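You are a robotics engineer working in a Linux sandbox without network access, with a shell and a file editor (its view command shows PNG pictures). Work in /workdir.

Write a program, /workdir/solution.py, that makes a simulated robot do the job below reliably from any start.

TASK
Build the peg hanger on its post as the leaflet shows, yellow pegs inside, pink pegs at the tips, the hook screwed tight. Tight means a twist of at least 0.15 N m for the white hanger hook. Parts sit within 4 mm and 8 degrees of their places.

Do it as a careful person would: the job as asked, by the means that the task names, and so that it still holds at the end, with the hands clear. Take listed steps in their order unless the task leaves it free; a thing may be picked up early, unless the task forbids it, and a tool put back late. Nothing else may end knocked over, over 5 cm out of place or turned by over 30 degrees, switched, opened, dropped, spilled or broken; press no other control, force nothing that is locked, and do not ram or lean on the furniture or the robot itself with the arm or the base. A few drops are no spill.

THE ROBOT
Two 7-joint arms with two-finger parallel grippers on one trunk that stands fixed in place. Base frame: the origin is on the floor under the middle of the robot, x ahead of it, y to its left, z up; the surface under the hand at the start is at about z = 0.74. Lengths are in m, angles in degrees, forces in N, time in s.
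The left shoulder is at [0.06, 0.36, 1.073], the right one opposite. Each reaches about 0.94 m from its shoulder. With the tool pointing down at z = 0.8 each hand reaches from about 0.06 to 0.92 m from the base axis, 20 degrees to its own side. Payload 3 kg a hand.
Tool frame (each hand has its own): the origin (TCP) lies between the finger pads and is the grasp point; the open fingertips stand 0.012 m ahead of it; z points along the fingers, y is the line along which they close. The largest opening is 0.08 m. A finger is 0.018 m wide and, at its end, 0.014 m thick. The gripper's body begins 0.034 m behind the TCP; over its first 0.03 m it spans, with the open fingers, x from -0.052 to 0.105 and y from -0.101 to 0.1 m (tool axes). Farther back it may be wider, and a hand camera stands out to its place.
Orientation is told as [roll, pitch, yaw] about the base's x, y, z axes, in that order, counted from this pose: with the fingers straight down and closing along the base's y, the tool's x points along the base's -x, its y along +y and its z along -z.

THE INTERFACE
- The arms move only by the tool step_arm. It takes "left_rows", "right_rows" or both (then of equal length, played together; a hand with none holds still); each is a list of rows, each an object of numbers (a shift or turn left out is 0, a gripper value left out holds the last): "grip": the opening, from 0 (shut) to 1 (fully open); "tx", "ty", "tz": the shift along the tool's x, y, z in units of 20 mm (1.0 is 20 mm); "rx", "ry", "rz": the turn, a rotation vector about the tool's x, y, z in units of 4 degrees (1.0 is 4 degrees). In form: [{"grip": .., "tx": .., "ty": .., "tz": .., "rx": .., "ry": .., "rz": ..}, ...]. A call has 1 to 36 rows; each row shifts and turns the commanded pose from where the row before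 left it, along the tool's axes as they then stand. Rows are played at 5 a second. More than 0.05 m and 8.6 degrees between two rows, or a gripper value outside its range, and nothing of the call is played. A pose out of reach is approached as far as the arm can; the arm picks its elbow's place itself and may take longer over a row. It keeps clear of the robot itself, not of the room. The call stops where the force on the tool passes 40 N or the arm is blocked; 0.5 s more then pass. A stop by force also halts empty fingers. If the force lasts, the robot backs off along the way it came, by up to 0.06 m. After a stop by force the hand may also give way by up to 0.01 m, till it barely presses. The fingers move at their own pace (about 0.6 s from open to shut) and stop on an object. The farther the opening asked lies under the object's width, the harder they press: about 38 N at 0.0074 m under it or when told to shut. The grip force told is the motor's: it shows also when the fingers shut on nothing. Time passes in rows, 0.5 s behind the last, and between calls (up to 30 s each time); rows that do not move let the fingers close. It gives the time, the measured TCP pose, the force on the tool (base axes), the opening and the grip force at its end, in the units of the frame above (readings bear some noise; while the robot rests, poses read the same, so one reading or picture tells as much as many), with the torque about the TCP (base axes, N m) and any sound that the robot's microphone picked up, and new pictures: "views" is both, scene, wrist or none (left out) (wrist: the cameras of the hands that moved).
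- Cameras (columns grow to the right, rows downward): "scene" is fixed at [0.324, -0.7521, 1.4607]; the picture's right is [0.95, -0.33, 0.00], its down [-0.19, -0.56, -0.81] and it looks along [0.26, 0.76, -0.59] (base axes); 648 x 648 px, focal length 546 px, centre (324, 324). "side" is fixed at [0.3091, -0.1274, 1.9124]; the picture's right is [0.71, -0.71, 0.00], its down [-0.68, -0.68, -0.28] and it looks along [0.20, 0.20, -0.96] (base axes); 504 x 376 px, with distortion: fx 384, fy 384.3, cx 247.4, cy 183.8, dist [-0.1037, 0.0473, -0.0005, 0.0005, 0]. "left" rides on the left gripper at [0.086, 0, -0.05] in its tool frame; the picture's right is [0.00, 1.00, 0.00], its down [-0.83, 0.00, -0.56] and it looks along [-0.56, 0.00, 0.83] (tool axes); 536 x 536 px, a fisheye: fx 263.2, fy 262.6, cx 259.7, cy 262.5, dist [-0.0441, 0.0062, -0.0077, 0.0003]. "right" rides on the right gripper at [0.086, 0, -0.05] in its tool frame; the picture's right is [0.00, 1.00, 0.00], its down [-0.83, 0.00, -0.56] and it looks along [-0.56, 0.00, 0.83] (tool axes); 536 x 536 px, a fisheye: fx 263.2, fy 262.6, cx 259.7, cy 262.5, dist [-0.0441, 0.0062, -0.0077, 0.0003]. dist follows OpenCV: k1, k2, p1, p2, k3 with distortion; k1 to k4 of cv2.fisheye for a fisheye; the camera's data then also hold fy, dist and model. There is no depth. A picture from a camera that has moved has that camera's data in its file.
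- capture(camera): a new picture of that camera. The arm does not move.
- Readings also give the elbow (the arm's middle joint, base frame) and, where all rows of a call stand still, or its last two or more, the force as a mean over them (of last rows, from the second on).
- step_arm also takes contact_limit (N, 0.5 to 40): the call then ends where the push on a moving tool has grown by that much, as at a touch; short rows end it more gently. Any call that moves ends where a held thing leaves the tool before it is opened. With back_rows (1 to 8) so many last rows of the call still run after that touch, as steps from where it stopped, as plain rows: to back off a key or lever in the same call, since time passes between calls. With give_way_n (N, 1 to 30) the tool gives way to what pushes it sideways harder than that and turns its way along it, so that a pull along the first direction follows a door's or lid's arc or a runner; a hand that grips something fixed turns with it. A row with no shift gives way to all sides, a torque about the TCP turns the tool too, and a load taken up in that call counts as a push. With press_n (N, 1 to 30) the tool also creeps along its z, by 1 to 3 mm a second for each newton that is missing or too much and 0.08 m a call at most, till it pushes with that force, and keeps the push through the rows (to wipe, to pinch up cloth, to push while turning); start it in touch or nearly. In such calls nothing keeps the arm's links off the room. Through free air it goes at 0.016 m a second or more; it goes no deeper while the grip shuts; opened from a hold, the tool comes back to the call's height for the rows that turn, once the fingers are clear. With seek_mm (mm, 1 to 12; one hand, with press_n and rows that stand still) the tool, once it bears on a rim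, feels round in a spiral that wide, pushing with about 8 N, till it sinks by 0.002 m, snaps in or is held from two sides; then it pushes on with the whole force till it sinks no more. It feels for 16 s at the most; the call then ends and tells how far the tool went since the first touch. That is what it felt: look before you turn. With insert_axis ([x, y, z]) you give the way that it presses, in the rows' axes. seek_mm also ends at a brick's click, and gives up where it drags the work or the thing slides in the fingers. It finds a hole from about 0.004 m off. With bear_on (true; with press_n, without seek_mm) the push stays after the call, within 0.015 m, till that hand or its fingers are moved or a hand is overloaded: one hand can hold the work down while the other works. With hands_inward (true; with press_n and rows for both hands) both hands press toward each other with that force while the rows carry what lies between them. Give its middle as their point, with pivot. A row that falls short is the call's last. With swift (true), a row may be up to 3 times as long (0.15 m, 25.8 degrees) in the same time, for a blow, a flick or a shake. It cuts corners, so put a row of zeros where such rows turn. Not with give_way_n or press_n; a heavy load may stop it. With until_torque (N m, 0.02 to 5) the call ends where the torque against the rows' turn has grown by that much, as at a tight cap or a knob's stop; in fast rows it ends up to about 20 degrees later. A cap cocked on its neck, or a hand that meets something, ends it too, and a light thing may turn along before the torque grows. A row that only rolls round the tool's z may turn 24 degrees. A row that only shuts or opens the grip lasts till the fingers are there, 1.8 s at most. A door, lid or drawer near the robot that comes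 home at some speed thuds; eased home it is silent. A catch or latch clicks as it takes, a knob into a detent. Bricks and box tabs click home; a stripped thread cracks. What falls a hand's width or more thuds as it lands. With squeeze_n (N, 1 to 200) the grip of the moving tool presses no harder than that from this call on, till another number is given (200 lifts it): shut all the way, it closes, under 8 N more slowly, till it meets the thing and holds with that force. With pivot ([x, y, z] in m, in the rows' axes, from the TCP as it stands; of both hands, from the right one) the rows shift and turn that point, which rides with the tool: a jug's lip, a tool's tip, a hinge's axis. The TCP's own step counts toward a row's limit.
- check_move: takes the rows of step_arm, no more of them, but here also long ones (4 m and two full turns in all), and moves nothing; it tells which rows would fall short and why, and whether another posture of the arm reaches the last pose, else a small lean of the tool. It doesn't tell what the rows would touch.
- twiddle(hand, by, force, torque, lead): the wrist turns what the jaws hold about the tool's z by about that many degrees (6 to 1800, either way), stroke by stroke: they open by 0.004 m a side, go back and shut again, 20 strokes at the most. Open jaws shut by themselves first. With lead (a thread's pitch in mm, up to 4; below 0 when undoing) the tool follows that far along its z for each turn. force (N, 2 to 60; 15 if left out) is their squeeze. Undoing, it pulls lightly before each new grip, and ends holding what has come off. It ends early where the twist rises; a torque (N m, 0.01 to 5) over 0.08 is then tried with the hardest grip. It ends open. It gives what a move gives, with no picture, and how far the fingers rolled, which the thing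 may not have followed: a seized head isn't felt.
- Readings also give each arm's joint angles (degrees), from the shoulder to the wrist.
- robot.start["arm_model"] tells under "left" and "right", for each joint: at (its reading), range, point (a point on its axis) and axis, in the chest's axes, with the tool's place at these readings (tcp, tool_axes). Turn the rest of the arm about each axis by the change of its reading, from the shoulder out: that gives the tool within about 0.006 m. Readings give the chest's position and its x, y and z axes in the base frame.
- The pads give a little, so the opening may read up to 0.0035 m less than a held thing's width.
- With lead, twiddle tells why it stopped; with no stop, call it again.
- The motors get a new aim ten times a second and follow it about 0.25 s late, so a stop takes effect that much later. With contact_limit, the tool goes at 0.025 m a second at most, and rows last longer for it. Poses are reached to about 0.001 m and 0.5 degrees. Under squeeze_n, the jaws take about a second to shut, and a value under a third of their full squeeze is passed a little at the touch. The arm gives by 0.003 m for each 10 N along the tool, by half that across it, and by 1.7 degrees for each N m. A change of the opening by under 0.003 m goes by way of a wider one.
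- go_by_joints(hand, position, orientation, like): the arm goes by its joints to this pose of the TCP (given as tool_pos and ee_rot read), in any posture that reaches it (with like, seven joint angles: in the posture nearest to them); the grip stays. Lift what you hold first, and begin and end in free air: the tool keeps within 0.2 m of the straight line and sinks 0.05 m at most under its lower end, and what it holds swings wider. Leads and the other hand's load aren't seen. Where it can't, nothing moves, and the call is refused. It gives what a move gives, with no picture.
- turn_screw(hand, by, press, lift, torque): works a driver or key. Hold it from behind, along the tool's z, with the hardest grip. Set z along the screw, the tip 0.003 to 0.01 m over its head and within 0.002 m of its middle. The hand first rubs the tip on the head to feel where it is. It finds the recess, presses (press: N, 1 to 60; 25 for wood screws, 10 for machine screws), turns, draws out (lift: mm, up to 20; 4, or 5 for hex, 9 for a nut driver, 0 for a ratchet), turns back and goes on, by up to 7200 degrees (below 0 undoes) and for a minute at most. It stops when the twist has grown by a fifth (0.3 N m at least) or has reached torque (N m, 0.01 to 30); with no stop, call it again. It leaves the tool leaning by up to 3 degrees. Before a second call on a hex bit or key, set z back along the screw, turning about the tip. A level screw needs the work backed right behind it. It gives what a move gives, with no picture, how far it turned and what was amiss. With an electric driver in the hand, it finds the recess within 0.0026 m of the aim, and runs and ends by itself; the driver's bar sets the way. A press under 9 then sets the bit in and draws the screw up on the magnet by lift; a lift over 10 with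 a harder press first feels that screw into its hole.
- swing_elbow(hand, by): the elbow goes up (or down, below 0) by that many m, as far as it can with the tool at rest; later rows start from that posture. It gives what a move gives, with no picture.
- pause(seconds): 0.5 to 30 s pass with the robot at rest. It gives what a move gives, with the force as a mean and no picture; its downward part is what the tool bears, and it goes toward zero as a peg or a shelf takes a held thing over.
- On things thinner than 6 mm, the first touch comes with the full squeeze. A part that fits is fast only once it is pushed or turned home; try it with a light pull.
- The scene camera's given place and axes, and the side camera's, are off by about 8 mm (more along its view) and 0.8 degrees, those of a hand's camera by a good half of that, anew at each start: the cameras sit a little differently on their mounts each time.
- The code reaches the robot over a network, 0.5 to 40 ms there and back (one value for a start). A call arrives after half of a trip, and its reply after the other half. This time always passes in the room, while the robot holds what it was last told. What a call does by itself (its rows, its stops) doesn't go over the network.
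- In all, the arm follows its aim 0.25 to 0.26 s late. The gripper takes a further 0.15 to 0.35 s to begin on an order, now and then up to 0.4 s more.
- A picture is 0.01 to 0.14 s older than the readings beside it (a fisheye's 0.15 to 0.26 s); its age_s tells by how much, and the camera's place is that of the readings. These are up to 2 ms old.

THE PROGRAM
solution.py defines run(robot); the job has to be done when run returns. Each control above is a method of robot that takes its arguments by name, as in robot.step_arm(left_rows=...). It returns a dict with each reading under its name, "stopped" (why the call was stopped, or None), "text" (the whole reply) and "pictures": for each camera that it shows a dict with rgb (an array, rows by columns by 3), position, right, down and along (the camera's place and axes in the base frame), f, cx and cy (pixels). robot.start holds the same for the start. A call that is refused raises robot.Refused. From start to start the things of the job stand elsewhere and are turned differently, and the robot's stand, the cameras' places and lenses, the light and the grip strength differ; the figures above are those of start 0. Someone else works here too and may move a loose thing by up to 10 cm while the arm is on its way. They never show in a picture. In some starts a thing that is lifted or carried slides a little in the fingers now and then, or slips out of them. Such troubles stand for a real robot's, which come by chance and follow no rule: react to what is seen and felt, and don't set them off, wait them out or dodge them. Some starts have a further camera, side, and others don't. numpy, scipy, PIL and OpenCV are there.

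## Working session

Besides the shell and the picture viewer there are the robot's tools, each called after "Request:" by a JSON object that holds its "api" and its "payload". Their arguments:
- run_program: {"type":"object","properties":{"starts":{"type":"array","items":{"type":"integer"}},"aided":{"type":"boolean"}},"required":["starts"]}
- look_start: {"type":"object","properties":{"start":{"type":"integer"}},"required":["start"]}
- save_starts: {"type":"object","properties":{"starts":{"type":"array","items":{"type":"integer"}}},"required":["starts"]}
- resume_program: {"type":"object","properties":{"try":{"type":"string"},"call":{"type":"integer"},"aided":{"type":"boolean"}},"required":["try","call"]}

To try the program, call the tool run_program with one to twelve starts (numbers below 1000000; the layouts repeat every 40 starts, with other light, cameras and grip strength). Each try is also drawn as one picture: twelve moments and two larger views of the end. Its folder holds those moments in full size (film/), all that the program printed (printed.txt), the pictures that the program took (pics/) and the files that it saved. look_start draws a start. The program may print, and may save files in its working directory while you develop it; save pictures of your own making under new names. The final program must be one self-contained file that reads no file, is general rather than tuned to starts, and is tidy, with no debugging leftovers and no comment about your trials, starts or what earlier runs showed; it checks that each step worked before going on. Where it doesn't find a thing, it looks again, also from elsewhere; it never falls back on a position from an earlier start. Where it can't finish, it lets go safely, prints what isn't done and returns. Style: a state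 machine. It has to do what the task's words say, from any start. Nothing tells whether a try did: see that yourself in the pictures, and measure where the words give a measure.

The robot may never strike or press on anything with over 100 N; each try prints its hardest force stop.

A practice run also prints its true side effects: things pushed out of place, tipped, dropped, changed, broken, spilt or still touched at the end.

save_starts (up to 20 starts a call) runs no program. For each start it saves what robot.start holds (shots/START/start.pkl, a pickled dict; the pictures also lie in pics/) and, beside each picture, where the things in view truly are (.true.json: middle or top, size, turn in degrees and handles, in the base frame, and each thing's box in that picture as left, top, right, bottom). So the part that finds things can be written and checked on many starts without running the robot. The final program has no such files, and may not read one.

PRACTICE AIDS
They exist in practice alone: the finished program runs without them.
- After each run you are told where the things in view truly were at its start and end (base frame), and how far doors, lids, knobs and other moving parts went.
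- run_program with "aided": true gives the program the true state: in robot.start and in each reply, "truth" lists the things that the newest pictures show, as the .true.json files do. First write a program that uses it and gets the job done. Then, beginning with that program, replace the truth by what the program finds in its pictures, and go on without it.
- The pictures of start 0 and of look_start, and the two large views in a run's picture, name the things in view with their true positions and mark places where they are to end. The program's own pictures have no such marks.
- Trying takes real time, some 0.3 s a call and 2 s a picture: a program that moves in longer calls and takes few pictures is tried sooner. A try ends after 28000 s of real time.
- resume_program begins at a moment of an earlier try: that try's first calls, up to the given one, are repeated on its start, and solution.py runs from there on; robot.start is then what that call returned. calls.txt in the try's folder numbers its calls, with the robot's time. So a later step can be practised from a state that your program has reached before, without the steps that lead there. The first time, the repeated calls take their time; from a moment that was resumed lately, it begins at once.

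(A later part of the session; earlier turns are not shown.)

```bash
cd /workdir; cat src/50_plan.py
```

```text
# ---------------------------------------------------------------- the room

def find_wall(view, axis, along, across):
    """The foot of a wall: where the wood gives way to a bluer tone."""
    points = np.full((len(along), len(across), 3), TABLE)
    points[..., axis], points[..., 1 - axis] = along[:, None], across
    seen = view.shows(points.reshape(-1, 3)).reshape(points.shape[:2])
    rows = seen.mean(1) > 0.4
    blue = np.percentile(np.where(seen, sample(view.tone, view.project(points))[..., 2], 9), 20, axis=1)[rows]
    wood = blue < (np.median(blue[:40]) + np.median(blue[-15:])) / 2
    return along[rows][wood].max() if wood.any() else along[-1]


def find_leaflet(views, low, high):
    """Where between two lines of y a leaflet stands, white within its edges and less so around them."""
    ring = np.concatenate([np.linspace(start, end, 10, False)
                           for start, end in zip(oblong(2, 2), np.roll(oblong(2, 2), 1, 0))])
    probes = np.concatenate([stacked(ring * np.add([148.5, 210], margin) + [148.5, 0], [0])
                             for margin in (-9, -22, 9, 22)])
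    poses = [shift(x, y, TABLE) @ turn(z=yaw) for x in np.arange(0.74, 1.0, 0.012)
             for y in np.arange(low, high, 0.015) for yaw in range(-15, 16, 3)]
    points = np.array([carried(pose @ SHEET, probes * MM) for pose in poses])
    signs = np.repeat([1, -1], len(probes) // 2)
    scores = sum(view.likeness("white", view.project(points)) @ signs for view in views)
    return fit(LEAFLET, poses[scores.argmax()], views, (8, 8, 3, 0, 0, 2))


# ---------------------------------------------------------------- keeping clear

HAND_BULK = np.array([[[-31, -104, -120], [31, 104, -60]], [[-56, -21, -88], [-28, 21, -43]],
                      [[72, -21, -89], [113, 21, -42]], [[28, -8, -103], [82, 8, -63]],
                      [[-47, -47, -260], [47, 47, -117]], [[-26, -96, -165], [26, 96, -117]]]) * MM
WRIST_RADIUS = 0.085
FINGERS = slice(-6, None)


@functools.cache
def hand_boxes(millimetres):
    """The hand as boxes; the last six are the fingers, with room to spare sideways."""
    boxes = np.r_[HAND_BULK, gripper_shape(millimetres * MM).boxes()]
    boxes[FINGERS] += np.array([[-1, -1, 0], [1, 1, 0]]) * MM
    return boxes


class Space:
    """The free space between the walls (x of the back one, y of the left one) and some things."""

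    def __init__(self, walls, things):
        self.walls = walls
        self.points = np.concatenate([np.zeros((0, 3))] + [thing.points() for thing in things])

    def box_gaps(self, boxes, pose):
        """Each box's distance from the nearest thing or wall, and its height over the table."""
        middles = carried(pose, boxes.mean(1))
        spans = np.ptp(boxes, axis=1) / 2 @ abs(pose[:3, :3]).T
        low, high = middles - spans, middles + spans
        gaps = np.minimum((self.walls - high[:, :2]).min(1), 0.03)
        near = self.points[((self.points > low.min(0) - 0.03) & (self.points < high.max(0) + 0.03)).all(1)]
        if len(near):
            local = carried(inverse(pose), near)
            outside = np.maximum(np.maximum(boxes[:, None, 0] - local, local - boxes[:, None, 1]), 0)
            gaps = np.minimum(gaps, np.sqrt(np.einsum("bpk,bpk->bp", outside, outside).min(1)))
        return gaps, low[:, 2] - TABLE

    def hand_gaps(self, hand, tool, opening):
        """The room around the fingers and around the rest of the hand."""
        gaps = np.minimum(*self.box_gaps(hand_boxes(round(opening / MM)), tool))
        wrist = hand.wrist(tool)[0]
        around = min(*self.walls - wrist[:2], wrist[2] - TABLE, norm(self.points - wrist).min(initial=1)) - WRIST_RADIUS
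        return gaps[FINGERS].min(), min(gaps[:-6].min(), around)

    def crowding(self, hand, tool, opening):
        """What it costs to come straight down to a tool pose; infinite where it cannot be done."""
        least = 1.0
        for height in (0, 0.02, 0.05, 0.08):
            fingers, body = self.hand_gaps(hand, raised(tool, height), opening)
            least = min(least, body)
            if fingers < 0.5 * MM or least < 3 * MM or hand.strain(raised(tool, height)) == np.inf:
                return np.inf
        return 3 * max(0.0, 1 - least / 0.012)

    def travel_gap(self, hand, tool, opening):
        gap = min(self.hand_gaps(hand, tool, opening))
        if hand.load is not None:
            gap = min(gap, np.minimum(*self.box_gaps(hand.load.shape.boxes(), tool @ hand.hold)).min())
        return gap

    def route(self, hand, goal, opening):
        """The corners of a free way from the hand's aim to a goal, with as wide a margin as there is."""
        start = hand.aim
        ends = [(end, self.travel_gap(hand, end, opening)) for end in (start, goal)]
        far = norm(spot(goal)[:2] - spot(start)[:2]) > 0.07
        ways = [out + back[::-1] for out in self.exits(hand, start, far) for back in self.exits(hand, goal, far)]
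        ways.sort(key=lambda way: norm(np.diff([spot(pose) for pose in way], axis=0)).sum() + 0.02 * len(way))

        def passable(pose, margin):
            wanted = min([margin] + [gap - MM + 0.1 * apart(end, pose)[0] for end, gap in ends])
            return hand.within_reach(pose) and self.travel_gap(hand, pose, opening) >= max(wanted, 0.2 * MM)

        def free(one, other, margin):
            key = one.tobytes(), other.tobytes(), margin
            if key not in checked:
                checked[key] = all(passable(pose, margin) for pose in hand.line(one, other, 0.015, 10)[::-1])
            return checked[key]

        checked = {}
        for margin, way in itertools.product((0.012, 0.006, 0.003), ways):
            legs = sorted(zip(way, way[1:]), key=lambda leg: norm(spot(leg[0]) - spot(leg[1])))
            if all(free(*leg, margin) for leg in legs):
                return way[1:]
        raise Setback(f"no free way for the {hand.side} hand")

    def exits(self, hand, pose, far):
        """Short ways out of a pose: straight up, or first to one side."""
        lowest = self.box_gaps(hand_boxes(0), pose)[1].min() - 0.025
        if hand.load is not None:
            lowest = min(lowest, self.box_gaps(hand.load.shape.boxes(), pose @ hand.hold)[1].min())
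        least = max(0.0, 0.08 - lowest) if far else 0.0
        ways = [[pose, raised(pose, least + more)] if least + more else [pose]
                for more in (0, 0.025, 0.05, 0.08, 0.12, 0.18)]
        for step in polygon(1, 6):
            near, aside = shift(*0.025 * step) @ pose, shift(*0.13 * step) @ pose
            ways += [[pose, side, raised(side, least + more)] for side in (near, aside) for more in (0.03, 0.12)]
            ways.append([pose, raised(pose, least + 0.05), raised(aside, least + 0.12)])
        return ways


# ---------------------------------------------------------------- grasps

Grasp = collections.namedtuple("Grasp", "tool width cost drop", defaults=[0.0])
Move = collections.namedtuple("Move", "cost hand part grasp seat goal")
Drag = collections.namedtuple("Drag", "hand part tool step")
SPARE_OPENING = 11 * MM


def tip_depth(tilt):
    """How far the fingertips reach below the grasp point (mm)."""
    return 12 * np.cos(np.radians(tilt)) + 9.5 * abs(np.sin(np.radians(tilt)))


def from_above(x, z, heading, tilt, width, cost=0.0):
    tool = shift(x * MM, 0, z * MM) @ turn(z=heading) @ DOWN @ turn(y=tilt)
    return Grasp(tool, width * MM, cost + abs(tilt) / 15 + (tilt / 40) ** 2)


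def lying_peg_grasp(heading, tilt):
    """A slanting grasp of a peg's head that keeps the fingers off the table; the peg is let go a little high."""
    width, half = (20.2, 7) if heading % 180 else (14, 10.1)
    sine, cosine, drop = abs(np.sin(np.radians(tilt))), np.cos(np.radians(tilt)), 6
    tips = shift(np.sign(tilt) * (1.5 - half + 9.5 * cosine) * MM, 0, (1.3 - drop + 9.5 * sine) * MM)
    tool = turn(z=heading) @ tips @ DOWN @ turn(y=tilt) @ shift(z=-12 * MM)
    return Grasp(tool, width * MM, 6 + abs(abs(tilt) - 45) / 10, drop * MM)


def rolled_arm_grasp(roll, x, heading, tilt):
    """A slanting grasp of an arm that lies on its side or its back, to stand it on end."""
    width, half = (9.8, 8) if roll % 180 else (16, 4.9)
    grasp = from_above(x, 1.5 - half + tip_depth(tilt), heading, tilt, width, 2)
    return grasp._replace(tool=shift(z=4.9 * MM) @ turn(x=roll) @ grasp.tool)


@functools.cache
def grasps_of(shape):
    tilts = (0, 10, -10, 20, -20, 30, -30, 40, -40)
    if shape is HUB:
        tabs = [from_above(36, 20 + tip_depth(tilt), heading, tilt, 6, 3) for heading in (0, 180) for tilt in tilts]
        return ([from_above(0, 36.5 + tip_depth(tilt), heading, tilt, 11.4)
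                 for heading in range(0, 360, 20) for tilt in tilts]
                + [grasp._replace(tool=turn(z=yaw) @ grasp.tool) for grasp in tabs for yaw in range(0, 360, 60)])
    if shape is ARM:
        bar = [from_above(x, 1.5 + tip_depth(tilt), heading, tilt, 16, (x - 25) / 50 + 0.5 * (heading == 0))
               for x in (25, 45, 70, 95, 112) for heading in (0, 180) for tilt in tilts]
        socket = [from_above(0.1, 11.3 + tip_depth(tilt), heading, tilt, 21, 1.5)
                  for heading in (90, 270) for tilt in tilts]
        return bar + socket + [rolled_arm_grasp(roll, 88, heading, sign * tilt) for roll in (90, 180, 270)
                               for heading, sign in ((0, 1), (180, -1)) for tilt in (15, 25, 40)]
    if shape is HOOK:
        flat = [from_above(0, RING, heading, tilt, 8.7) for heading in (0, 180) for tilt in tilts]
        return ([grasp._replace(tool=grasp.tool @ shift(z=-21.5 * MM)) for grasp in flat]
                + [from_above(0, RING + 2, heading, tilt, 50.1, 3) for heading in (90, 270) for tilt in tilts])
    headings = 0, 90, 180, 270
    return ([from_above(0, 1.3 + tip_depth(tilt), heading, tilt, *((20.2, 0.7) if heading % 180 else (14, 0)))
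             for heading in headings for tilt in (*tilts[:7], 5, -5, 15, -15)]
            + [lying_peg_grasp(heading, sign * tilt)
               for heading in headings for sign in (1, -1) for tilt in (40, 50, 60, 70, 80)])


def presses_on(part):
    """Tool poses in which the shut fingertips hover just over the top of a part, the best first."""
    points, way = part.points(), part.pose[:3, np.ptp(part.shape.cloud, axis=0).argmax()]
    tools = []
    for tilt, share in itertools.product((0, 15, -15, 30, -30, 42), (0, 0.2, -0.2, 0.4, -0.4)):
        place = part.middle + share * np.ptp(points @ way) * way
        place[2] = points[norm((points - place)[:, :2]) < 0.017, 2].max(initial=place[2]) + 3 * MM
        tips = DOWN @ turn(y=tilt) @ shift(9 * MM * np.sign(tilt), 0, -12 * MM)
        tools += [shift(*place) @ turn(z=heading) @ tips for heading in range(0, 360, 20)]
    return tools


def shunning(tool, shunned):
    """The surcharge for a tool pose that is like those at which something went wrong."""
    return sum(2.0 for other in shunned if norm(spot(tool) - spot(other)) < 0.012 and apart(tool, other)[1] < 16)


def best_move(walls, things, offers, goals, grasps, shunned):
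    """The cheapest way for one hand to take one of the offered parts to one of the goals.

    Offers are (cost, hand, part) and goals are (cost, seat, pose of the part).
    """
    options = []
    for (price, hand, part), grasp in itertools.product(offers, grasps):
        taking = price + grasp.cost + hand.strain(part.pose @ grasp.tool)
        if taking < np.inf:
            options += [Move(taking + cost + hand.strain(goal @ grasp.tool), hand, part, grasp, seat, goal)
                        for cost, seat, goal in goals]
    spaces = {part: Space(walls, [thing for thing in things if thing is not part]) for _, _, part in offers}
    known, best = {}, None

    def crowding(move, pose):
        tool = pose @ move.grasp.tool
        key = move.hand, tool.tobytes()
        if key not in known:
            known[key] = spaces[move.part].crowding(move.hand, tool, move.grasp.width + SPARE_OPENING)
            known[key] += shunning(tool, shunned)
        return known[key]

    for move in sorted(options, key=lambda move: move.cost):
        bound = np.inf if best is None else best.cost
        if move.cost >= bound:
            break
        cost = move.cost + crowding(move, move.part.pose)
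        if cost < bound:
            cost += crowding(move, raised(move.goal, move.grasp.drop))
            best = move._replace(cost=cost) if cost < bound else best
    return best
```

```bash
cd /workdir; cat src/55_model.py
```

```text
# ---------------------------------------------------------------- what is where

STEPS = {HUB: 1, ARM: 6, HOOK: 1, PEGS["yellow"]: 6, PEGS["pink"]: 6}
PEG_DEPTH = 58.5
HOOK_LOOSE, HOOK_TIGHT = 47.2, 38.0
ON_HANGER = (0.7, 1, 0.5, 0.3, 0.5, 1.5)
SEATED = (1, 1, 1.5, 1, 2, 2)


class Seat:
    """A place on a parent. A part is engaged over the last stretch of its way down, the depth."""

    def __init__(self, parent, place, depth):
        self.parent, self.place, self.depth = parent, place, depth * MM

    @property
    def pose(self):
        return self.place if self.parent is None else self.parent.pose @ self.place

    def poses(self, shape):
        """The poses in which a part fits."""
        if self.parent is None:
            return [self.place]
        upright = shift(*spot(self.pose)) @ turn(z=yaw_of(self.pose))
        return [upright @ turn(z=yaw) for yaw in range(0, 360, 30 if shape is HOOK else shape.period)]

    def holds(self, part):
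        """Whether a part is all the way in."""
        relative = inverse(self.pose) @ part.pose
        return norm(spot(relative)[:2]) < 3 * MM and spot(relative)[2] < 3 * MM and lean_of(relative) < 6


class Bench:
    """The room, the post, the rack, the parts and their seats, as far as they are known."""

    def __init__(self):
        self.walls, self.post, self.rack = np.array([2.0, 2.0]), None, None
        self.leaflets, self.parts, self.holes, self.ghosts = [], [], [], []
        self.seats = {shape: [] for shape in STEPS}

    def things(self, *but):
        everything = self.post, self.rack, *self.leaflets, *self.parts
        return [thing for thing in everything if thing is not None and thing not in but]

    def space(self, *but):
        return Space(self.walls, self.things(*but))

    def around(self, part):
        """The things that may hide some of a part."""
        return [thing for thing in self.things(part) if norm(thing.middle - part.middle) < 0.2]

    def built(self, shape):
        return [part for part in self.parts if part.shape is shape and part.seat in self.seats[shape]]

    def loose(self, shape):
        return [part for part in self.parts if part.shape is shape and part.seat not in self.seats[shape]]

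    def vacant(self, seats):
        return [seat for seat in seats if all(part.seat is not seat for part in self.parts)]

    def next_shape(self):
        return next((shape for shape, count in STEPS.items() if len(self.built(shape)) < count), None)

    def set_post(self, pose):
        self.post = Part(POST, pose)
        self.seats[HUB] = [Seat(self.post, shift(z=77.6 * MM) @ turn(z=30), 10.4)]

    def set_rack(self, pose):
        self.rack = Part(RACK, pose)
        self.holes = [Seat(self.rack, hole, PEG_DEPTH) for hole in HOLES]

    def put(self, part, seat):
        """Notes where a part sits, and the seats that it offers once it is built in."""
        part.seat = seat
        for seats in self.seats.values():
            seats[:] = [other for other in seats if other.parent is not part]
        if part in self.built(HUB):
            self.seats[ARM] = [Seat(part, turn(z=yaw) @ shift(36 * MM, 0, 18 * MM), 18) for yaw in range(0, 360, 60)]
            self.seats[HOOK] = [Seat(part, shift(z=HOOK_LOOSE * MM), 2.5)]
        if part in self.built(ARM):
            for colour, x in SLOTS.items():
                self.seats[PEGS[colour]].append(Seat(part, shift(x * MM, 0, 9.8 * MM), PEG_DEPTH))

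    def move(self, part, pose):
        """Gives a part a new pose; what sits in it goes along."""
        for other in self.parts:
            if other.seat is not None and other.seat.parent is part:
                self.move(other, pose @ inverse(part.pose) @ other.pose)
        part.pose = pose

    def refit(self, part, views, spreads, least=SURE):
        """Corrects a part's pose from the views; returns whether they show it."""
        axes = shift(*spot(part.pose)) @ turn(z=yaw_of(part.pose))
        pose, match = fit(part.shape, part.pose, views, spreads, COARSE, self.around(part), axes, 3)
        log("  refit", part.shape.name, say(pose), "moved", np.round(np.multiply(apart(pose, part.pose), [1000, 1]), 1), "match", round(match, 2))  #DEV
        if match > least:
            self.move(part, pose)
        return match > least

    def rack_top(self):
        return rack_top_shape(tuple(not self.vacant([hole]) for hole in self.holes))

    def refit_rack(self, view):
        others = [thing for thing in self.around(self.rack) if thing.seat not in self.holes]
        pose, match = fit(self.rack_top(), self.rack.pose, [view], (3, 3, 0.3, 0, 0, 2), COARSE, others, rounds=3)
        log("  rack", say(pose), "moved", np.round(np.multiply(apart(pose, self.rack.pose), [1000, 1]), 1), "match", round(match, 2))  #DEV
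        if match > 0.4:
            self.move(self.rack, pose)
        return match > 0.4

    def follow_hanger(self, view):
        """Notes how the hanger has turned in its play; returns by how much its tips stand turned counterclockwise."""
        hub, arms = self.built(HUB)[0], self.built(ARM)
        face = stacked(np.concatenate([oblong(4, 14, x) for x in (30, 42, 78, 90, 118)]), [9.8]) * MM
        points = carried(inverse(hub.pose), np.concatenate([carried(arm.pose, face) for arm in arms]))
        poses = [hub.pose @ turn(z=yaw) for yaw in np.arange(-9, 9.1, 0.5)]
        scores = [view.likeness("blue", view.project(carried(pose, points))[None]).sum() for pose in poses]
        before, tips = hub.pose, []
        self.move(hub, poses[gaussian_filter1d(scores, 1.5).argmax()])
        for arm in arms:
            pegs = [peg for peg in self.built(PEGS["pink"]) if peg.seat.parent is arm]
            if pegs and self.refit(pegs[0], [view], (2, 2, 0.5, 0.5, 0.5, 2), 0.6):
                tips.append(spot(pegs[0].pose))
            elif not pegs and self.refit(arm, [view], ON_HANGER, 0.6):
                tips.append(carried(arm.pose, [SLOTS["pink"] * MM, 0, 0]))
        if not tips:
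            self.move(hub, before)
            return 0.0
        x, y, _ = carried(inverse(self.seats[HUB][0].pose), tips).T
        log("  twist", np.round(wrapped(np.degrees(np.arctan2(y, x)), 60), 1))  #DEV
        return wrapped(np.degrees(np.arctan2(y, x)), 60).mean()

    def thread_left(self):
        """How far the hook still stands above the arms (mm)."""
        return (spot(self.built(HOOK)[0].pose) - spot(self.built(HUB)[0].pose))[2] / MM - HOOK_TIGHT

    def measure_room(self, left, right):
        """Finds the walls and the leaflets in the two hands' views from their lookouts."""
        self.walls = np.array([find_wall(right[-1], 0, np.arange(0.8, 1.3, 0.002), np.arange(-0.4, -0.08, 0.01)),
                               find_wall(left[-1], 1, np.arange(0.3, 0.8, 0.002), np.arange(0.5, 0.9, 0.01))])
        found = find_leaflet(left + right, -0.1, 0.3), find_leaflet(right, -0.9, -0.5)
        self.leaflets = [Part(LEAFLET, pose) for pose, _ in found]
        log("room", self.walls, [(say(pose), round(match, 2)) for pose, match in found])  #DEV

    def missing(self):
        """How many parts of each shape are not accounted for."""
        counts = {shape: count - sum(part.shape is shape for part in self.parts) for shape, count in STEPS.items()}
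        return {shape: count for shape, count in counts.items() if count > 0}

    def forget(self, part):
        """Strikes off a part that is not where it was thought to be, and what was thought to sit in it."""
        for other in [other for other in self.parts if other.seat is not None and other.seat.parent is part]:
            self.forget(other)
        self.put(part, None)
        self.parts.remove(part)

    def take_stock(self, views, place=None):
        """Adds what the views show of the rack and the missing parts: upright, or near a place in any pose."""
        low, high = (0.3, -0.5), np.minimum(self.walls - 0.02, 1.05)
        if self.rack is None:
            full = rack_top_shape((True,) * len(HOLES))
            found = [item for view in views for item in search(view, full, low, high, self.things())]
            if found:
                self.set_rack(max(found, key=first)[1])
        for hole in self.vacant(self.holes):
            shape = self.shows_peg(hole, views)
            if shape in self.missing() and place is None:
                self.parts.append(Part(shape, hole.pose, hole))
            elif shape in self.missing():
                self.read_seat(shape, hole, views)
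        for shape in self.missing():
            for seat in self.vacant(self.seats[shape]):
                self.read_seat(shape, seat, views)
        for shape, count in self.missing().items():
            if place is not None:
                self.admit(shape, search_around(views, shape, place, self.things(), (TABLE, TABLE + RACK_TOP * MM)))
            elif shape not in PEGS.values():
                self.admit(shape, [item for view in views for item in search(view, shape, low, high, self.things(), most=count)])

    def shows_peg(self, seat, views):
        """The kind of peg whose head the views show over a hole or a slot, if any."""
        top = carried(seat.pose, stacked(np.r_[oblong(17, 11), oblong(17, 0), oblong(0, 11)], [9.6]) * MM)
        blinds = self.built(HOOK) + self.built(ARM)
        for view in sorted(views, key=lambda view: norm(spot(view.camera) - spot(seat.pose))):
            if view.shows(top).all() and not any(part.hides(top, spot(view.camera), 0.0).any() for part in blinds):
                shares = {colour: view.likeness(colour, view.project(top)[None]).mean() for colour in PEGS}
                colour = max(shares, key=shares.get)
                return PEGS[colour] if shares[colour] > -0.4 else None
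        return None

    def read_seat(self, shape, seat, views):
        """Notes a part that is found to sit in its seat."""
        part = Part(shape, seat.pose)
        others = self.around(part)
        fits = [fit(shape, pose, views, SEATED, COARSE[1:], others) for pose in seat.poses(shape)[:6]]
        part.pose, match = max(fits, key=lambda item: item[1])
        log("  read seat", shape.name, round(match, 2))  #DEV
        if match > SURE + 0.1 and seat.holds(part) and shape in self.missing():
            self.parts.append(part)
            self.put(part, seat)

    def admit(self, shape, found):
        """Takes up the best of the finds that are neither known already nor known to be false."""
        for merit, pose in sorted(found, key=lambda item: -item[0]):
            part = Part(shape, pose)
            known = any(norm(part.middle - other.middle) < 0.025 for other in self.parts if other.shape is shape)
            doubts = sum(norm(part.middle - ghost.middle) < 0.005 for ghost in self.ghosts if ghost.shape is shape)
            if merit > 0.36 + 0.1 * doubts and not known and shape in self.missing():
                log("  found", shape.name, say(pose), round(merit, 2))  #DEV
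                self.parts.append(part)

    def find_rack(self, view):
        """Looks for the rack around its last place."""
        shape, middle = self.rack_top(), spot(self.rack.pose)
        others = [thing for thing in self.things(self.rack) if thing.seat not in self.holes]
        chart = Chart(view, shape.colour, middle[:2] - 0.3, middle[:2] + 0.3, TABLE, others)
        guesses = [chart.best_shift(shape, self.rack.pose @ turn(z=yaw), 0.13)[1] for yaw in range(-42, 43, 6)]
        pose, match = max((fit(shape, guess, [view], ON_TABLE, COARSE, others) for guess in guesses),
                          key=lambda item: item[1])
        log("  find rack", say(pose), round(match, 2))  #DEV
        if match > SURE:
            self.move(self.rack, pose)
        return match > SURE


# ---------------------------------------------------------------- what to move next

class Planner:
    """Picks the hand, the part, the grasp and the seat for the next move."""

    def __init__(self, bench, hands):
        self.bench, self.hands, self.shunned = bench, hands, []

    def next_move(self, shape):
        """Parts that lie about go first, the nearest first; of the pegs' slots, the hardest to reach."""
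        parts = sorted(self.bench.loose(shape), key=self.distance)
        seats = self.bench.vacant(self.bench.seats[shape])
        strays = [part for part in parts if part.seat is None]
        for part in strays:
            move = self.direct([part], seats) or self.relayed([part], seats, self.stops(part))
            if move:
                return self.rescue(move) or move
        if strays:
            return None
        moves = [self.direct(parts, [seat]) for seat in seats]
        for seat, move in zip(seats, moves):
            relay = move is None and self.relayed(parts, [seat], self.bench.vacant(self.bench.holes + seats))
            if relay:
                return relay
        return max(filter(None, moves), key=first, default=None)

    def distance(self, part):
        return norm(part.middle[:2] - self.bench.post.middle[:2])

    def direct(self, parts, seats, surcharges=None, ignored=()):
        if not parts:
            return None
        shape = parts[0].shape
        offers = [(0.5 * (not hand.active) + 4 * min(self.distance(part), 0.25), hand, part)
                  for hand in self.hands for part in parts]
        goals = [(self.hindrance(seat, parts) if surcharges is None else surcharges[seat], seat, pose)
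                 for seat in seats for pose in seat.poses(shape)]
        return best_move(self.bench.walls, self.bench.things(*ignored), offers, goals, grasps_of(shape), self.shunned)

    def relayed(self, parts, seats, stops):
        """A move to a stop from which the part can be taken on to one of the seats."""
        shape, onward = parts[0].shape, {}
        for stop in stops:
            move = stop not in seats and self.direct([Part(shape, stop.pose)], seats, ignored=parts[:1] * (len(parts) == 1))
            if move:
                onward[stop] = move.cost + 2 * (stop.parent not in (None, self.bench.rack))
        return self.direct(parts, list(onward), onward)

    def graspable(self, shape, pose, space):
        return any(space.crowding(hand, pose @ grasp.tool, grasp.width + SPARE_OPENING) < 1.5
                   for grasp in grasps_of(shape) for hand in self.hands if hand.strain(pose @ grasp.tool) < 1.5)

    def rescue(self, move):
        """A move that first gets a part out of a corner in which this move would shut it."""
        placed = Part(move.part.shape, move.goal)
        for part in self.bench.parts:
            if part.seat is None and part is not move.part and self.distance(part) < 0.3 and move.seat.parent:
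                space = Space(self.bench.walls, self.bench.things(part, move.part) + [placed])
                if not self.graspable(part.shape, part.pose, space):
                    stops = self.stops(part)
                    rescue = self.direct([part], stops, dict.fromkeys(stops, 0.0))
                    if rescue:
                        return rescue
        return None

    def drag(self, part):
        """A way to pull a part that cannot be gripped toward the open, with the shut fingers on its top."""
        space, boxes = self.bench.space(part), part.shape.boxes()
        opening = np.array([spot(seat.pose)[:2] for seat in self.table_seats(part)] or [[0.45, 0.1]])
        least = min(3 * MM, space.box_gaps(boxes, part.pose)[0].min() - MM)
        steps = []
        for way, length in itertools.product(polygon(1, 16), (0.04, 0.07, 0.1)):
            sweep = [shift(*way * along) @ part.pose for along in np.arange(0.01, length + MM, 0.01)]
            end = carried(sweep[-1], part.shape.middle)[:2]
            if (end > (0.39, -0.3)).all() and all(space.box_gaps(boxes, pose)[0].min() >= least for pose in sweep):
                freed = self.graspable(part.shape, shift(*way * length * 0.8) @ part.pose, space)
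                steps.append((norm(opening - end).min() + (2 * length - 1) * freed, way * length))
        grips = [(hand, tool) for tool in presses_on(part) for hand in self.hands
                 if hand.strain(tool) < np.inf and space.crowding(hand, tool, 0.0) < np.inf
                 and not shunning(tool, self.shunned)]
        for _, step in sorted(steps, key=first):
            for hand, tool in grips:
                if all(space.crowding(hand, shift(*step * share) @ tool, 0.0) < np.inf for share in np.linspace(1, 0, 6)):
                    return Drag(hand, part, tool, step)
        return None

    def tow(self):
        """A move that pulls the rack, by one of its pegs, out from under the hanger's tips."""
        rack = self.bench.rack
        axis = carried(inverse(rack.pose), spot(self.bench.post.pose))
        away = (np.clip(axis, RACK.cloud.min(0), RACK.cloud.max(0)) - axis) @ rack.pose[:3, :3].T * [1, 1, 0]
        if norm(away) > 0.162:
            return None
        moves = []
        for peg in (part for part in self.bench.parts if part.seat in self.bench.holes):
            offset = peg.middle - rack.middle
            price = 40 * abs(np.cross(unit(away), offset)[2]) - 10 * unit(away) @ offset
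            moves.append(best_move(self.bench.walls, self.bench.things(), [(price, hand, peg) for hand in self.hands],
                                   [(0.0, None, peg.pose)], grasps_of(peg.shape)[:48], self.shunned))
        move = min(filter(None, moves), key=first, default=None)
        return move and move._replace(goal=shift(*unit(away) * min(0.038, 0.185 - norm(away))) @ move.goal)

    def hindrance(self, seat, parts):
        """How much an arm in this seat would be in the way of the arms that still lie around."""
        if parts[0].shape is not ARM:
            return 0.0
        middle = carried(seat.pose, ARM.middle)[:2]
        return sum(4 * max(0.0, 1 - norm(other.middle[:2] - middle) / 0.2)
                   for other in self.bench.loose(ARM) if other not in parts)

    def way_out(self, hand, drop):
        """A move that puts the hand's load down somewhere safe."""
        part, grasp = hand.load, Grasp(inverse(hand.hold), hand.width, 0.0, drop)
        space, moves = self.bench.space(part), []
        for stop in self.stops(part):
            for goal in stop.poses(part.shape):
                tool = raised(goal, drop) @ grasp.tool
                cost = space.crowding(hand, tool, hand.width + SPARE_OPENING) + 5 * norm(spot(tool) - spot(hand.pose))
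                moves.append(Move(cost + hand.strain(tool) + shunning(tool, self.shunned), hand, part, grasp, stop, goal))
        return min((move for move in moves if move.cost < np.inf), key=first, default=None)

    def stops(self, part):
        """Where a part can wait: a peg in the rack or in an outer slot, anything else on the table."""
        if part.shape in PEGS.values():
            return self.bench.vacant(self.bench.holes + self.bench.seats[PEGS["pink"]])
        return self.table_seats(part)

    def table_seats(self, part):
        """A few roomy places on the table. An arm that has rolled over is stood on end there."""
        points = self.bench.space(part).points[:, :2]
        places = np.mgrid[0.43:0.76:0.04, -0.15:0.41:0.04].reshape(2, -1).T
        gaps = np.array([norm(points - place).min() for place in places])
        gaps = np.minimum(gaps, (self.bench.walls - places).min(1) - 0.06)
        gaps = np.minimum(gaps, norm(places - self.bench.post.middle[:2]) - 0.12)
        chosen = []
        for index in np.argsort(0.1 * abs(places[:, 1] - 0.1) - np.minimum(gaps, 0.12)):
            if gaps[index] > 0.075 and len(chosen) < 4 and all(norm(places[index] - other) > 0.09 for other in chosen):
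                chosen.append(places[index])
        rest = shift(*-part.shape.middle[:2])
        if part.shape is ARM and lean_of(part.pose) > 50 and abs(part.pose[2, 0]) < 0.7:
            rest = shift(z=10.4 * MM) @ turn(y=-90)
        return [Seat(None, shift(*place, TABLE) @ turn(z=yaw) @ rest, 0)
                for place in chosen for yaw in range(0, 360, 30 if part.shape is ARM else 60)]
```

```bash
cd /workdir; cat src/60_job.py
```

```text
# ---------------------------------------------------------------- the job

PARKS = {"left": shift(0.30, 0.36, 1.15) @ DOWN, "right": shift(0.30, -0.40, 1.15) @ DOWN}
LOOKOUTS = ((0.5, 0.28, 1.12), (0.66, 0.28, 1.1), (0.5, -0.2, 1.12), (0.66, -0.2, 1.1))
CORNERS = ((0.5, 0.35), (0.8, 0.35), (0.5, 0.05), (0.8, 0.05), (0.5, -0.25), (0.8, -0.25))
HEADINGS = (0, 80, -80)
HOVER = 0.045
TIGHT = 0.35
RING_OPENING = 0.07
IN_HAND = (0.7, 0.4, 2.5, 0.7, 2, 1.5)
IN_RACK = (0.6, 0.6, 0.3, 0, 0, 1.4)
LYING = (3, 3, 0.4, 0, 0, 3)
OFFSETS = (0, 0, 1.2, -1.2, 2.4, -2.4)
SLID = (3, 0.4, 5, 0.7, 8, 2)
PATIENCE = 12


class Job:
    """Each state is a method that returns the next state; a setback leads to recover."""

    def __init__(self, robot):
        self.rig, self.bench = Rig(robot), Bench()
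        self.hands = [Hand(self.rig, side) for side in PARKS]
        self.hand, self.planner = self.hands[0], Planner(self.bench, self.hands)
        self.views, self.places, self.uncalibrated = [], [], self.hands[::-1]
        self.move, self.tight, self.towed, self.tries = None, False, False, 0
        self.setbacks, self.progress = 0, 0

    def run(self, state):
        while state is not None:
            checkpoint(self, state)  #DEV
            try:
                state = state()
            except Setback as setback:
                print(f"Setback: {setback}.")
                log("SETBACK", state.__name__, setback)  #DEV
                self.setbacks += 1
                state = self.recover if self.setbacks <= PATIENCE else self.give_up

    # ------------------------------------------------------------ getting about

    def use(self, hand):
        """Makes a hand the working one and parks the other."""
        for other in self.hands:
            if other is not hand and other.active:
                self.hand = other
                self.travel(PARKS[other.side])
            other.active = other is hand
        self.hand = hand

    def travel(self, goal, opening=None):
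        self.hand.travel(self.bench.space(self.hand.load), goal, opening)

    def look_at(self, place, height, heading=0, tilt=0):
        """A view from as nearly over a place as the hand can get."""
        hand, space = self.hand, self.bench.space()
        ray = unit(np.subtract(place[:2], hand.shoulder[:2]))
        attitude = turn(z=np.degrees(np.arctan2(ray[1], ray[0])) + hand.sign * heading) @ DOWN @ turn(y=tilt)
        for back in np.arange(0.04, 0.4, 0.01):
            tool = shift(*place[:2] - back * ray, height + max(0.0, back - 0.2)) @ attitude
            if hand.strain(tool) < np.inf and space.travel_gap(hand, tool, hand.width) > 0.015:
                self.travel(tool)
                return hand.look()
        raise Setback("there is no room to look from")

    def lose(self, part, why):
        """Strikes a part off, to be looked for around its last place."""
        self.bench.forget(part)
        self.places = [part.middle[:2]] + sorted(CORNERS, key=lambda corner: norm(corner - part.middle[:2]))[:3]
        return Setback(f"the {part.shape.name} {why}")

    # ------------------------------------------------------------ finding things

    def survey(self):
        """Finds the walls, the leaflets and the post."""
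        self.views = []
        for x, y, z in LOOKOUTS:
            self.use(self.hands[y < 0])
            self.travel(shift(x, y, z + 0.01 * self.setbacks) @ DOWN, FULL_OPENING)
            self.views.append(self.hand.look())
        self.bench.measure_room(self.views[:2], self.views[2:])
        found = [item for view in self.views for item in search(view, POST, (0.4, -0.3), (0.95, 0.45))]
        if not found:
            raise Setback("the post is not in sight")
        self.bench.set_post(max(found, key=first)[1])
        return self.calibrate

    def calibrate(self):
        """Learns how a hand's camera sits, from views of the post."""
        post = self.bench.post
        self.use(self.uncalibrated[0])
        views = [self.look_at(spot(post.pose), *stance)
                 for stance in ((0.96, 80), (0.92, 0, 15), (0.97, 0, -15), (0.93, -80), (0.94, -170))]
        pose, match = calibrate(self.hand, post.pose, views + [view for view in self.views if view.hand is self.hand])
        if match < SURE - 0.1:
            self.bench.post = None
            raise Setback("the views of the post do not agree")
        post.pose = max((pose, pose @ turn(z=90)), key=lambda pose: fit(SPIGOT, pose, views, [0.3] * 6, FINE)[1])
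        del self.uncalibrated[0]
        if self.uncalibrated:
            return self.calibrate
        self.bench.take_stock(self.views)
        self.places = list(CORNERS)
        return self.search

    def search(self):
        """Looks for missing parts around one place after another."""
        if not (self.bench.missing() and self.places):
            return self.choose
        place = np.array(self.places.pop(0))
        if place[1] * self.hand.sign < -0.2:
            self.use(self.hands[int(place[1] < 0)])
        views = [self.look_at(place, 1.0, heading) for heading in HEADINGS]
        self.bench.take_stock(views, place)
        return self.search

    # ------------------------------------------------------------ moving a part

    def choose(self):
        shape, self.move = self.bench.next_shape(), None
        if self.bench.built(HOOK) and not self.tight:
            return self.reach_hook
        if shape is None:
            return self.inspect
        if not self.bench.loose(shape):
            self.places = [np.add(corner, 0.01 * self.setbacks - 0.03) for corner in CORNERS]
            self.setbacks += PATIENCE // 2
            raise Setback(f"no {shape.name} is in sight")
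        if shape in PEGS.values() and self.bench.rack is not None and not self.towed:
            self.move = self.planner.tow()
        self.move = self.move or self.planner.next_move(shape)
        if self.move is None:
            return self.drag
        log("move", self.move.hand.side, self.move.part.shape.name, say(self.move.part.pose), "->", say(self.move.goal), "cost", round(self.move.cost, 1), "grasp", say(self.move.grasp.tool))  #DEV
        return self.approach

    def approach(self):
        """Hovers over the part and sees whether it lies where it was seen."""
        _, hand, part, grasp, _, _ = self.move
        self.use(hand)
        expected = part.pose
        self.travel(raised(expected @ grasp.tool, HOVER), grasp.width + SPARE_OPENING)
        view, racked = hand.look(), part.seat in self.bench.holes
        rack_gone = racked and not self.bench.refit_rack(view)
        if not self.bench.refit(part, [view], IN_RACK if racked else LYING):
            if rack_gone and not self.bench.find_rack(self.look_at(self.bench.rack.middle, 1.05)):
                raise Setback("the rack is not where it was")
            if apart(expected, part.pose)[0] > 5 * MM:
                return self.choose
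            self.bench.ghosts.append(part)
            raise self.lose(part, "is not where it was")
        distance, angle = apart(expected, part.pose)
        if distance > 5 * MM or angle > 5:
            return self.choose
        return self.tow if self.move.seat is None else self.grasp

    def grasp(self):
        _, hand, part, grasp, _, _ = self.move
        self.take(part, grasp)
        seat, depth = part.seat, 0.0 if part.seat is None else part.seat.depth
        if seat is None or seat in self.bench.holes:
            free = not hand.feel(raised(hand.aim, depth + 0.012), 5 * MM, 6)
        else:
            free = hand.draw_out(depth + 0.012)
        if not free:
            hand.slide(part.pose @ grasp.tool, (0, 0, 0), [1], 4)
            self.let_go(grasp.width + SPARE_OPENING)
            raise Setback(f"the {part.shape.name} does not come free")
        self.bench.put(part, None)
        return self.carry

    def take(self, part, grasp):
        hand, tool = self.hand, part.pose @ grasp.tool
        hand.go(hand.corrected(raised(tool, 0.8 * HOVER), (0, 0, 0)))
        if hand.feel(hand.corrected(raised(tool, 2 * MM), (0, 0, 0)), 5 * MM, 4):
            raise Setback(f"the fingers touched something beside the {part.shape.name}")
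        hand.settle(tool, tolerance=0.5 * MM)
        hand.grip(0.0)
        log("  grip", hand.width, (hand.force - hand.tare).round(1))  #DEV
        if not -3.5 * MM < hand.width - grasp.width < 2 * MM:
            hand.grip(grasp.width + SPARE_OPENING)
            raise Setback(f"the fingers missed the {part.shape.name}")
        hand.load, hand.hold = part, inverse(grasp.tool)

    def carry(self):
        _, hand, _, _, seat, goal = self.move
        self.travel(raised(goal @ inverse(hand.hold), seat.depth + 0.018))
        self.tries = 0
        return self.insert

    def sight(self):
        """Looks at the load and its seat; returns the tool's pose with the load seated."""
        _, hand, part, _, seat, goal = self.move
        view = hand.look()
        pose, match = fit(part.shape, part.pose, [view], IN_HAND, COARSE, (), hand.pose, 4)
        if match < SURE + 0.1:
            pose, match = max((pose, match), fit(part.shape, part.pose, [view], SLID, COARSE, (), hand.pose, 5),
                              key=lambda item: item[1])
        log("  hold", np.round(np.r_[spot(inverse(hand.pose) @ pose @ inverse(hand.hold)) / MM, rotation_of(inverse(hand.pose) @ pose @ inverse(hand.hold))], 1), round(match, 2))  #DEV
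        if match < SURE - 0.1:
            raise Setback(f"the {part.shape.name} sits badly in the fingers")
        part.pose, hand.hold = pose, inverse(hand.pose) @ pose
        if seat in self.bench.holes:
            self.bench.refit_rack(view)
        elif part.shape in PEGS.values() and not self.bench.refit(seat.parent, [view], ON_HANGER):
            self.bench.follow_hanger(view)
        return min(seat.poses(part.shape), key=lambda pose: apart(pose, goal)[1]) @ inverse(hand.hold)

    def insert(self):
        """Lowers the load into its seat. After a miss it rises and aims anew, later a little to either side."""
        _, hand, part, grasp, seat, _ = self.move
        target, entry = self.sight(), seat.depth / MM
        target = shift(*unit(np.cross(target[:3, 1], [0, 0, 1])) * OFFSETS[self.tries] * MM) @ target
        foot, enough = carried(hand.hold, part.shape.foot), 5 if seat.parent is None else 2

        def height():
            return (carried(hand.pose, foot) - carried(target, foot))[2] / MM

        if not hand.slide(target, foot, [entry + 8], 4):
            hand.settle(raised(target, (entry + 2.5) * MM), foot)
            if part.shape in PEGS.values():
                enough = entry - 12
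                if not hand.slide(target, foot, [entry - 5], 3) and hand.push()[2] < 0.7:
                    hand.slide(target, foot, [*np.arange(entry - 15, 10, -10), 1.5 + grasp.drop / MM], 3)
            else:
                hand.slide(target, foot, [entry - 5, 3, -1] if entry > 8 else [-1], 3)
                log("  lowered to", round(height(), 1))  #DEV
                if height() > enough and seat.parent is not None:
                    hand.seek()
        log("  inserted to", round(height(), 1))  #DEV
        if height() < enough:
            return self.release
        hand.go(raised(hand.aim, (entry + 18 - height()) * MM), stride=4 * MM)
        self.tries += 1
        if self.tries == len(OFFSETS):
            raise Setback(f"the {part.shape.name} does not go in")
        return self.insert

    def let_go(self, opening):
        hand = self.hand
        hand.load.pose, hand.load = hand.pose @ hand.hold, None
        hand.grip(opening)
        hand.go(raised(hand.aim, HOVER), stride=0.015)

    def release(self):
        """Lets go and sees whether the part has stayed in its seat."""
        _, hand, part, grasp, seat, _ = self.move
        self.let_go(grasp.width + SPARE_OPENING)
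        part.pose = raised(part.pose, (spot(seat.pose) - spot(part.pose))[2])
        view = hand.look()
        if part.shape is ARM and seat.parent is not None:
            self.bench.refit(seat.parent, [view], (0.3, 0.3, 0.3, 0.2, 0.2, 1.5))
        if seat.parent in self.bench.built(ARM):
            self.bench.follow_hanger(view)
        seen = self.bench.refit(part, [view], SEATED, 0.4)
        log("  seated", say(inverse(seat.pose) @ part.pose))  #DEV
        if not seen or (seat.parent is not None and not seat.holds(part)):
            raise self.lose(part, "is not in its seat")
        self.bench.put(part, seat if seat.parent is not None else None)
        built = sum(len(self.bench.built(shape)) for shape in STEPS)
        if built > self.progress:
            self.progress, self.setbacks = built, 0
        return self.choose

    # ------------------------------------------------------------ making room

    def drag(self):
        """Pulls a part that cannot be gripped along the table, then looks where it has got to."""
        shape = self.bench.next_shape()
        drags = (self.planner.drag(part) for part in self.bench.loose(shape) if part.seat is None)
        drag = next(filter(None, drags), None)
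        self.setbacks += 1
        if drag is None or self.setbacks > PATIENCE:
            print(f"There is no way to bring a {shape.name}.")
            return self.give_up
        hand, part, tool, step = drag
        log("drag", hand.side, say(part.pose), "tool", say(tool), step.round(3))  #DEV
        self.use(hand)
        self.planner.shunned.append(tool)
        self.travel(raised(tool, HOVER), 0.0)
        expected = part.pose
        if not self.bench.refit(part, [hand.look()], LYING, 0.4):
            raise self.lose(part, "is not where it was")
        tool = shift(*(part.middle - carried(expected, shape.middle))[:2]) @ tool
        if hand.feel(hand.corrected(raised(tool, 3 * MM), (0, 0, 0)), 5 * MM, 4):
            raise Setback(f"the fingers touched something beside the {shape.name}")
        hand.feel(raised(hand.aim, -8 * MM), MM, 3)
        hand.rub(step)
        log("  dragged", say(hand.pose), hand.force - hand.tare)  #DEV
        hand.go(raised(hand.aim, HOVER), stride=0.015)
        part.pose = shift(*step) @ part.pose
        self.lose(part, "was dragged")
        return self.search

    def tow(self):
        """Pulls the rack away from the post, with one of its pegs for a handle."""
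        _, hand, part, grasp, _, goal = self.move
        step, before = spot(goal) - spot(part.pose), spot(part.pose)
        self.take(part, grasp)
        self.towed = True
        hand.feel(shift(*step[:2]) @ hand.aim, 2.5 * MM, 15)
        log("  towed", say(hand.pose), hand.force - hand.tare)  #DEV
        hand.go(shift(*-MM * unit(step[:2])) @ hand.pose)
        step = spot(hand.pose @ hand.hold) - before
        self.let_go(grasp.width + SPARE_OPENING)
        self.bench.move(self.bench.rack, shift(*step[:2]) @ self.bench.rack.pose)
        part.pose = part.seat.pose
        self.bench.find_rack(self.look_at(self.bench.rack.middle, 1.0))
        return self.choose

    # ------------------------------------------------------------ screwing the hook

    def ring_grasp(self, hand):
        """The upright grasp of the hook that leaves the most room to turn it clockwise."""
        pose = self.bench.built(HOOK)[0].pose
        upright = shift(*spot(pose)) @ turn(z=yaw_of(pose))
        tools = [upright @ grasp.tool for grasp in grasps_of(HOOK) if grasp.cost == 0]
        return min(tools, key=lambda tool: abs(hand.wrist(tool)[1] - ROLL_LIMIT + 100))

    def reach_hook(self):
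        self.use(min(self.hands, key=lambda hand: hand.strain(raised(self.ring_grasp(hand), HOVER))))
        self.travel(raised(self.ring_grasp(self.hand), HOVER), RING_OPENING)
        self.hand.rest()
        self.hand.tare = self.hand.force
        if self.hand.feel(raised(self.hand.aim, -HOVER), 5 * MM, 4):
            raise Setback("the fingers touched something beside the hook")
        self.tries = 0
        return self.grip_hook

    def grip_hook(self):
        hand, hook = self.hand, self.bench.built(HOOK)[0]
        if not self.bench.refit(hook, [hand.look()], (1, 1, 1.5, 1, 1, 3), 0.4):
            raise self.lose(hook, "is not where it was") if not self.tight else Setback("the hook is not seen well")
        hand.settle(self.ring_grasp(hand), tolerance=0.4 * MM)
        hand.grip(0.0)
        if not 6 * MM < hand.width < 11 * MM:
            hand.grip(RING_OPENING)
            raise Setback("the fingers missed the hook")
        hand.load, hand.hold = hook, inverse(hand.pose) @ hook.pose
        return self.centre if self.tight else self.stroke

    def stroke(self):
        """Turns the hook as far as the wrist goes, or until it is tight."""
        hand, left = self.hand, self.bench.thread_left()
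        angle = min(180, hand.wrist(hand.pose)[1] + ROLL_LIMIT - 15)
        self.tries += 1
        log("  stroke", round(left, 1), round(angle))  #DEV
        if self.tries > 14:
            raise Setback("the hook does not screw down")
        if hand.roll(angle, 15 if left > 2.5 else 5, press_n=3, until_torque=0.2):
            if left > 4:
                hand.roll(-min(90, ROLL_LIMIT - hand.wrist(hand.pose)[1]), 10, press_n=2)
                raise Setback("the hook binds on its thread")
            for _ in range(8):
                hand.roll(1.5, 1.5)
                log("    torque", hand.reading("ft_torque"))  #DEV
                if hand.reading("ft_torque")[2] > TIGHT:
                    self.tight = True
                    hand.roll(-5, 2.5)
                    return self.centre
        hand.load.pose, hand.load = hand.pose @ hand.hold, None
        hand.aim = hand.pose
        hand.grip(RING_OPENING)
        hand.roll(hand.wrist(hand.aim)[1] - hand.wrist(self.ring_grasp(hand))[1], 23)
        return self.grip_hook

    def centre(self):
        """Turns the hanger by its hook to the middle of its play."""
        hand = self.hand
        for _ in range(4):
            view = hand.look()
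            hook = hand.load.pose
            twist = self.bench.follow_hanger(view)
            hand.load.pose = hook
            if abs(twist) < 0.3:
                break
            hand.roll(twist, 2)
        self.let_go(RING_OPENING)
        return self.choose

    # ------------------------------------------------------------ ending

    def inspect(self):
        """Looks the hanger over: every peg in its slot, and the arms over their places."""
        views = [self.look_at(spot(self.bench.post.pose), 1.03, heading) for heading in (60, -100)]
        twist = np.mean([self.bench.follow_hanger(view) for view in views])
        for peg in [part for shape in PEGS.values() for part in self.bench.built(shape)]:
            if self.bench.shows_peg(peg.seat, views) is not peg.shape:
                raise self.lose(peg, "has left its slot")
        if abs(twist) > 0.6 and self.setbacks < PATIENCE:
            self.setbacks += PATIENCE // 3
            return self.reach_hook
        self.park()
        print("The hanger is built.")
        return None

    def park(self):
        for hand in self.hands:
            self.hand = hand
            with contextlib.suppress(Setback):
                if hand.active:
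                    self.travel(PARKS[hand.side])

    def recover(self):
        """Gets the hand free and empty, and takes the job up again."""
        hand, move, self.move = self.hand, self.move, None
        hand.aim = hand.pose
        if hand.load is not None and hand.width < 3 * MM:
            hand.load.pose, part, hand.load = hand.pose @ hand.hold, hand.load, None
            self.lose(part, "fell")
            hand.grip(0.03)
        elif move is not None and move.part in self.bench.parts:
            self.planner.shunned.append((move.goal if hand.load else move.part.pose) @ move.grasp.tool)
        if hand.load is not None and hand.load.seat is not None:
            self.let_go(RING_OPENING)
        self.rise()
        if hand.load is not None:
            self.move = self.planner.way_out(hand, move.grasp.drop if move else 0.0)
            return self.carry if self.move else self.give_up
        if self.bench.post is None:
            return self.survey
        return self.calibrate if self.uncalibrated else self.search

    def rise(self):
        """Backs straight up out of a tight spot."""
        hand = self.hand
        space = self.bench.space(hand.load)
        for _ in range(4):
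            above = raised(hand.aim, 0.015)
            if space.travel_gap(hand, hand.aim, hand.width) > 0.012 or hand.feel(above, 5 * MM, 6):
                break

    def give_up(self):
        """Sets down what is held, takes the hands away and tells what is not done."""
        hand = self.hand
        hand.aim = hand.pose
        with contextlib.suppress(Setback):
            if hand.load is not None:
                hand.feel(raised(hand.aim, TABLE - spot(hand.aim)[2]), 5 * MM, 3)
                self.let_go(min(hand.width + SPARE_OPENING, FULL_OPENING))
            self.rise()
        self.park()
        undone = [f"{count - len(self.bench.built(shape))} x {shape.name} not placed"
                  for shape, count in STEPS.items() if len(self.bench.built(shape)) < count]
        print("Not done:", ", ".join(undone + ["hook not screwed tight"] * (not self.tight)) or "the last check")
        return None


def run(robot):
    job = Job(robot)
    job.run(job.survey)
```

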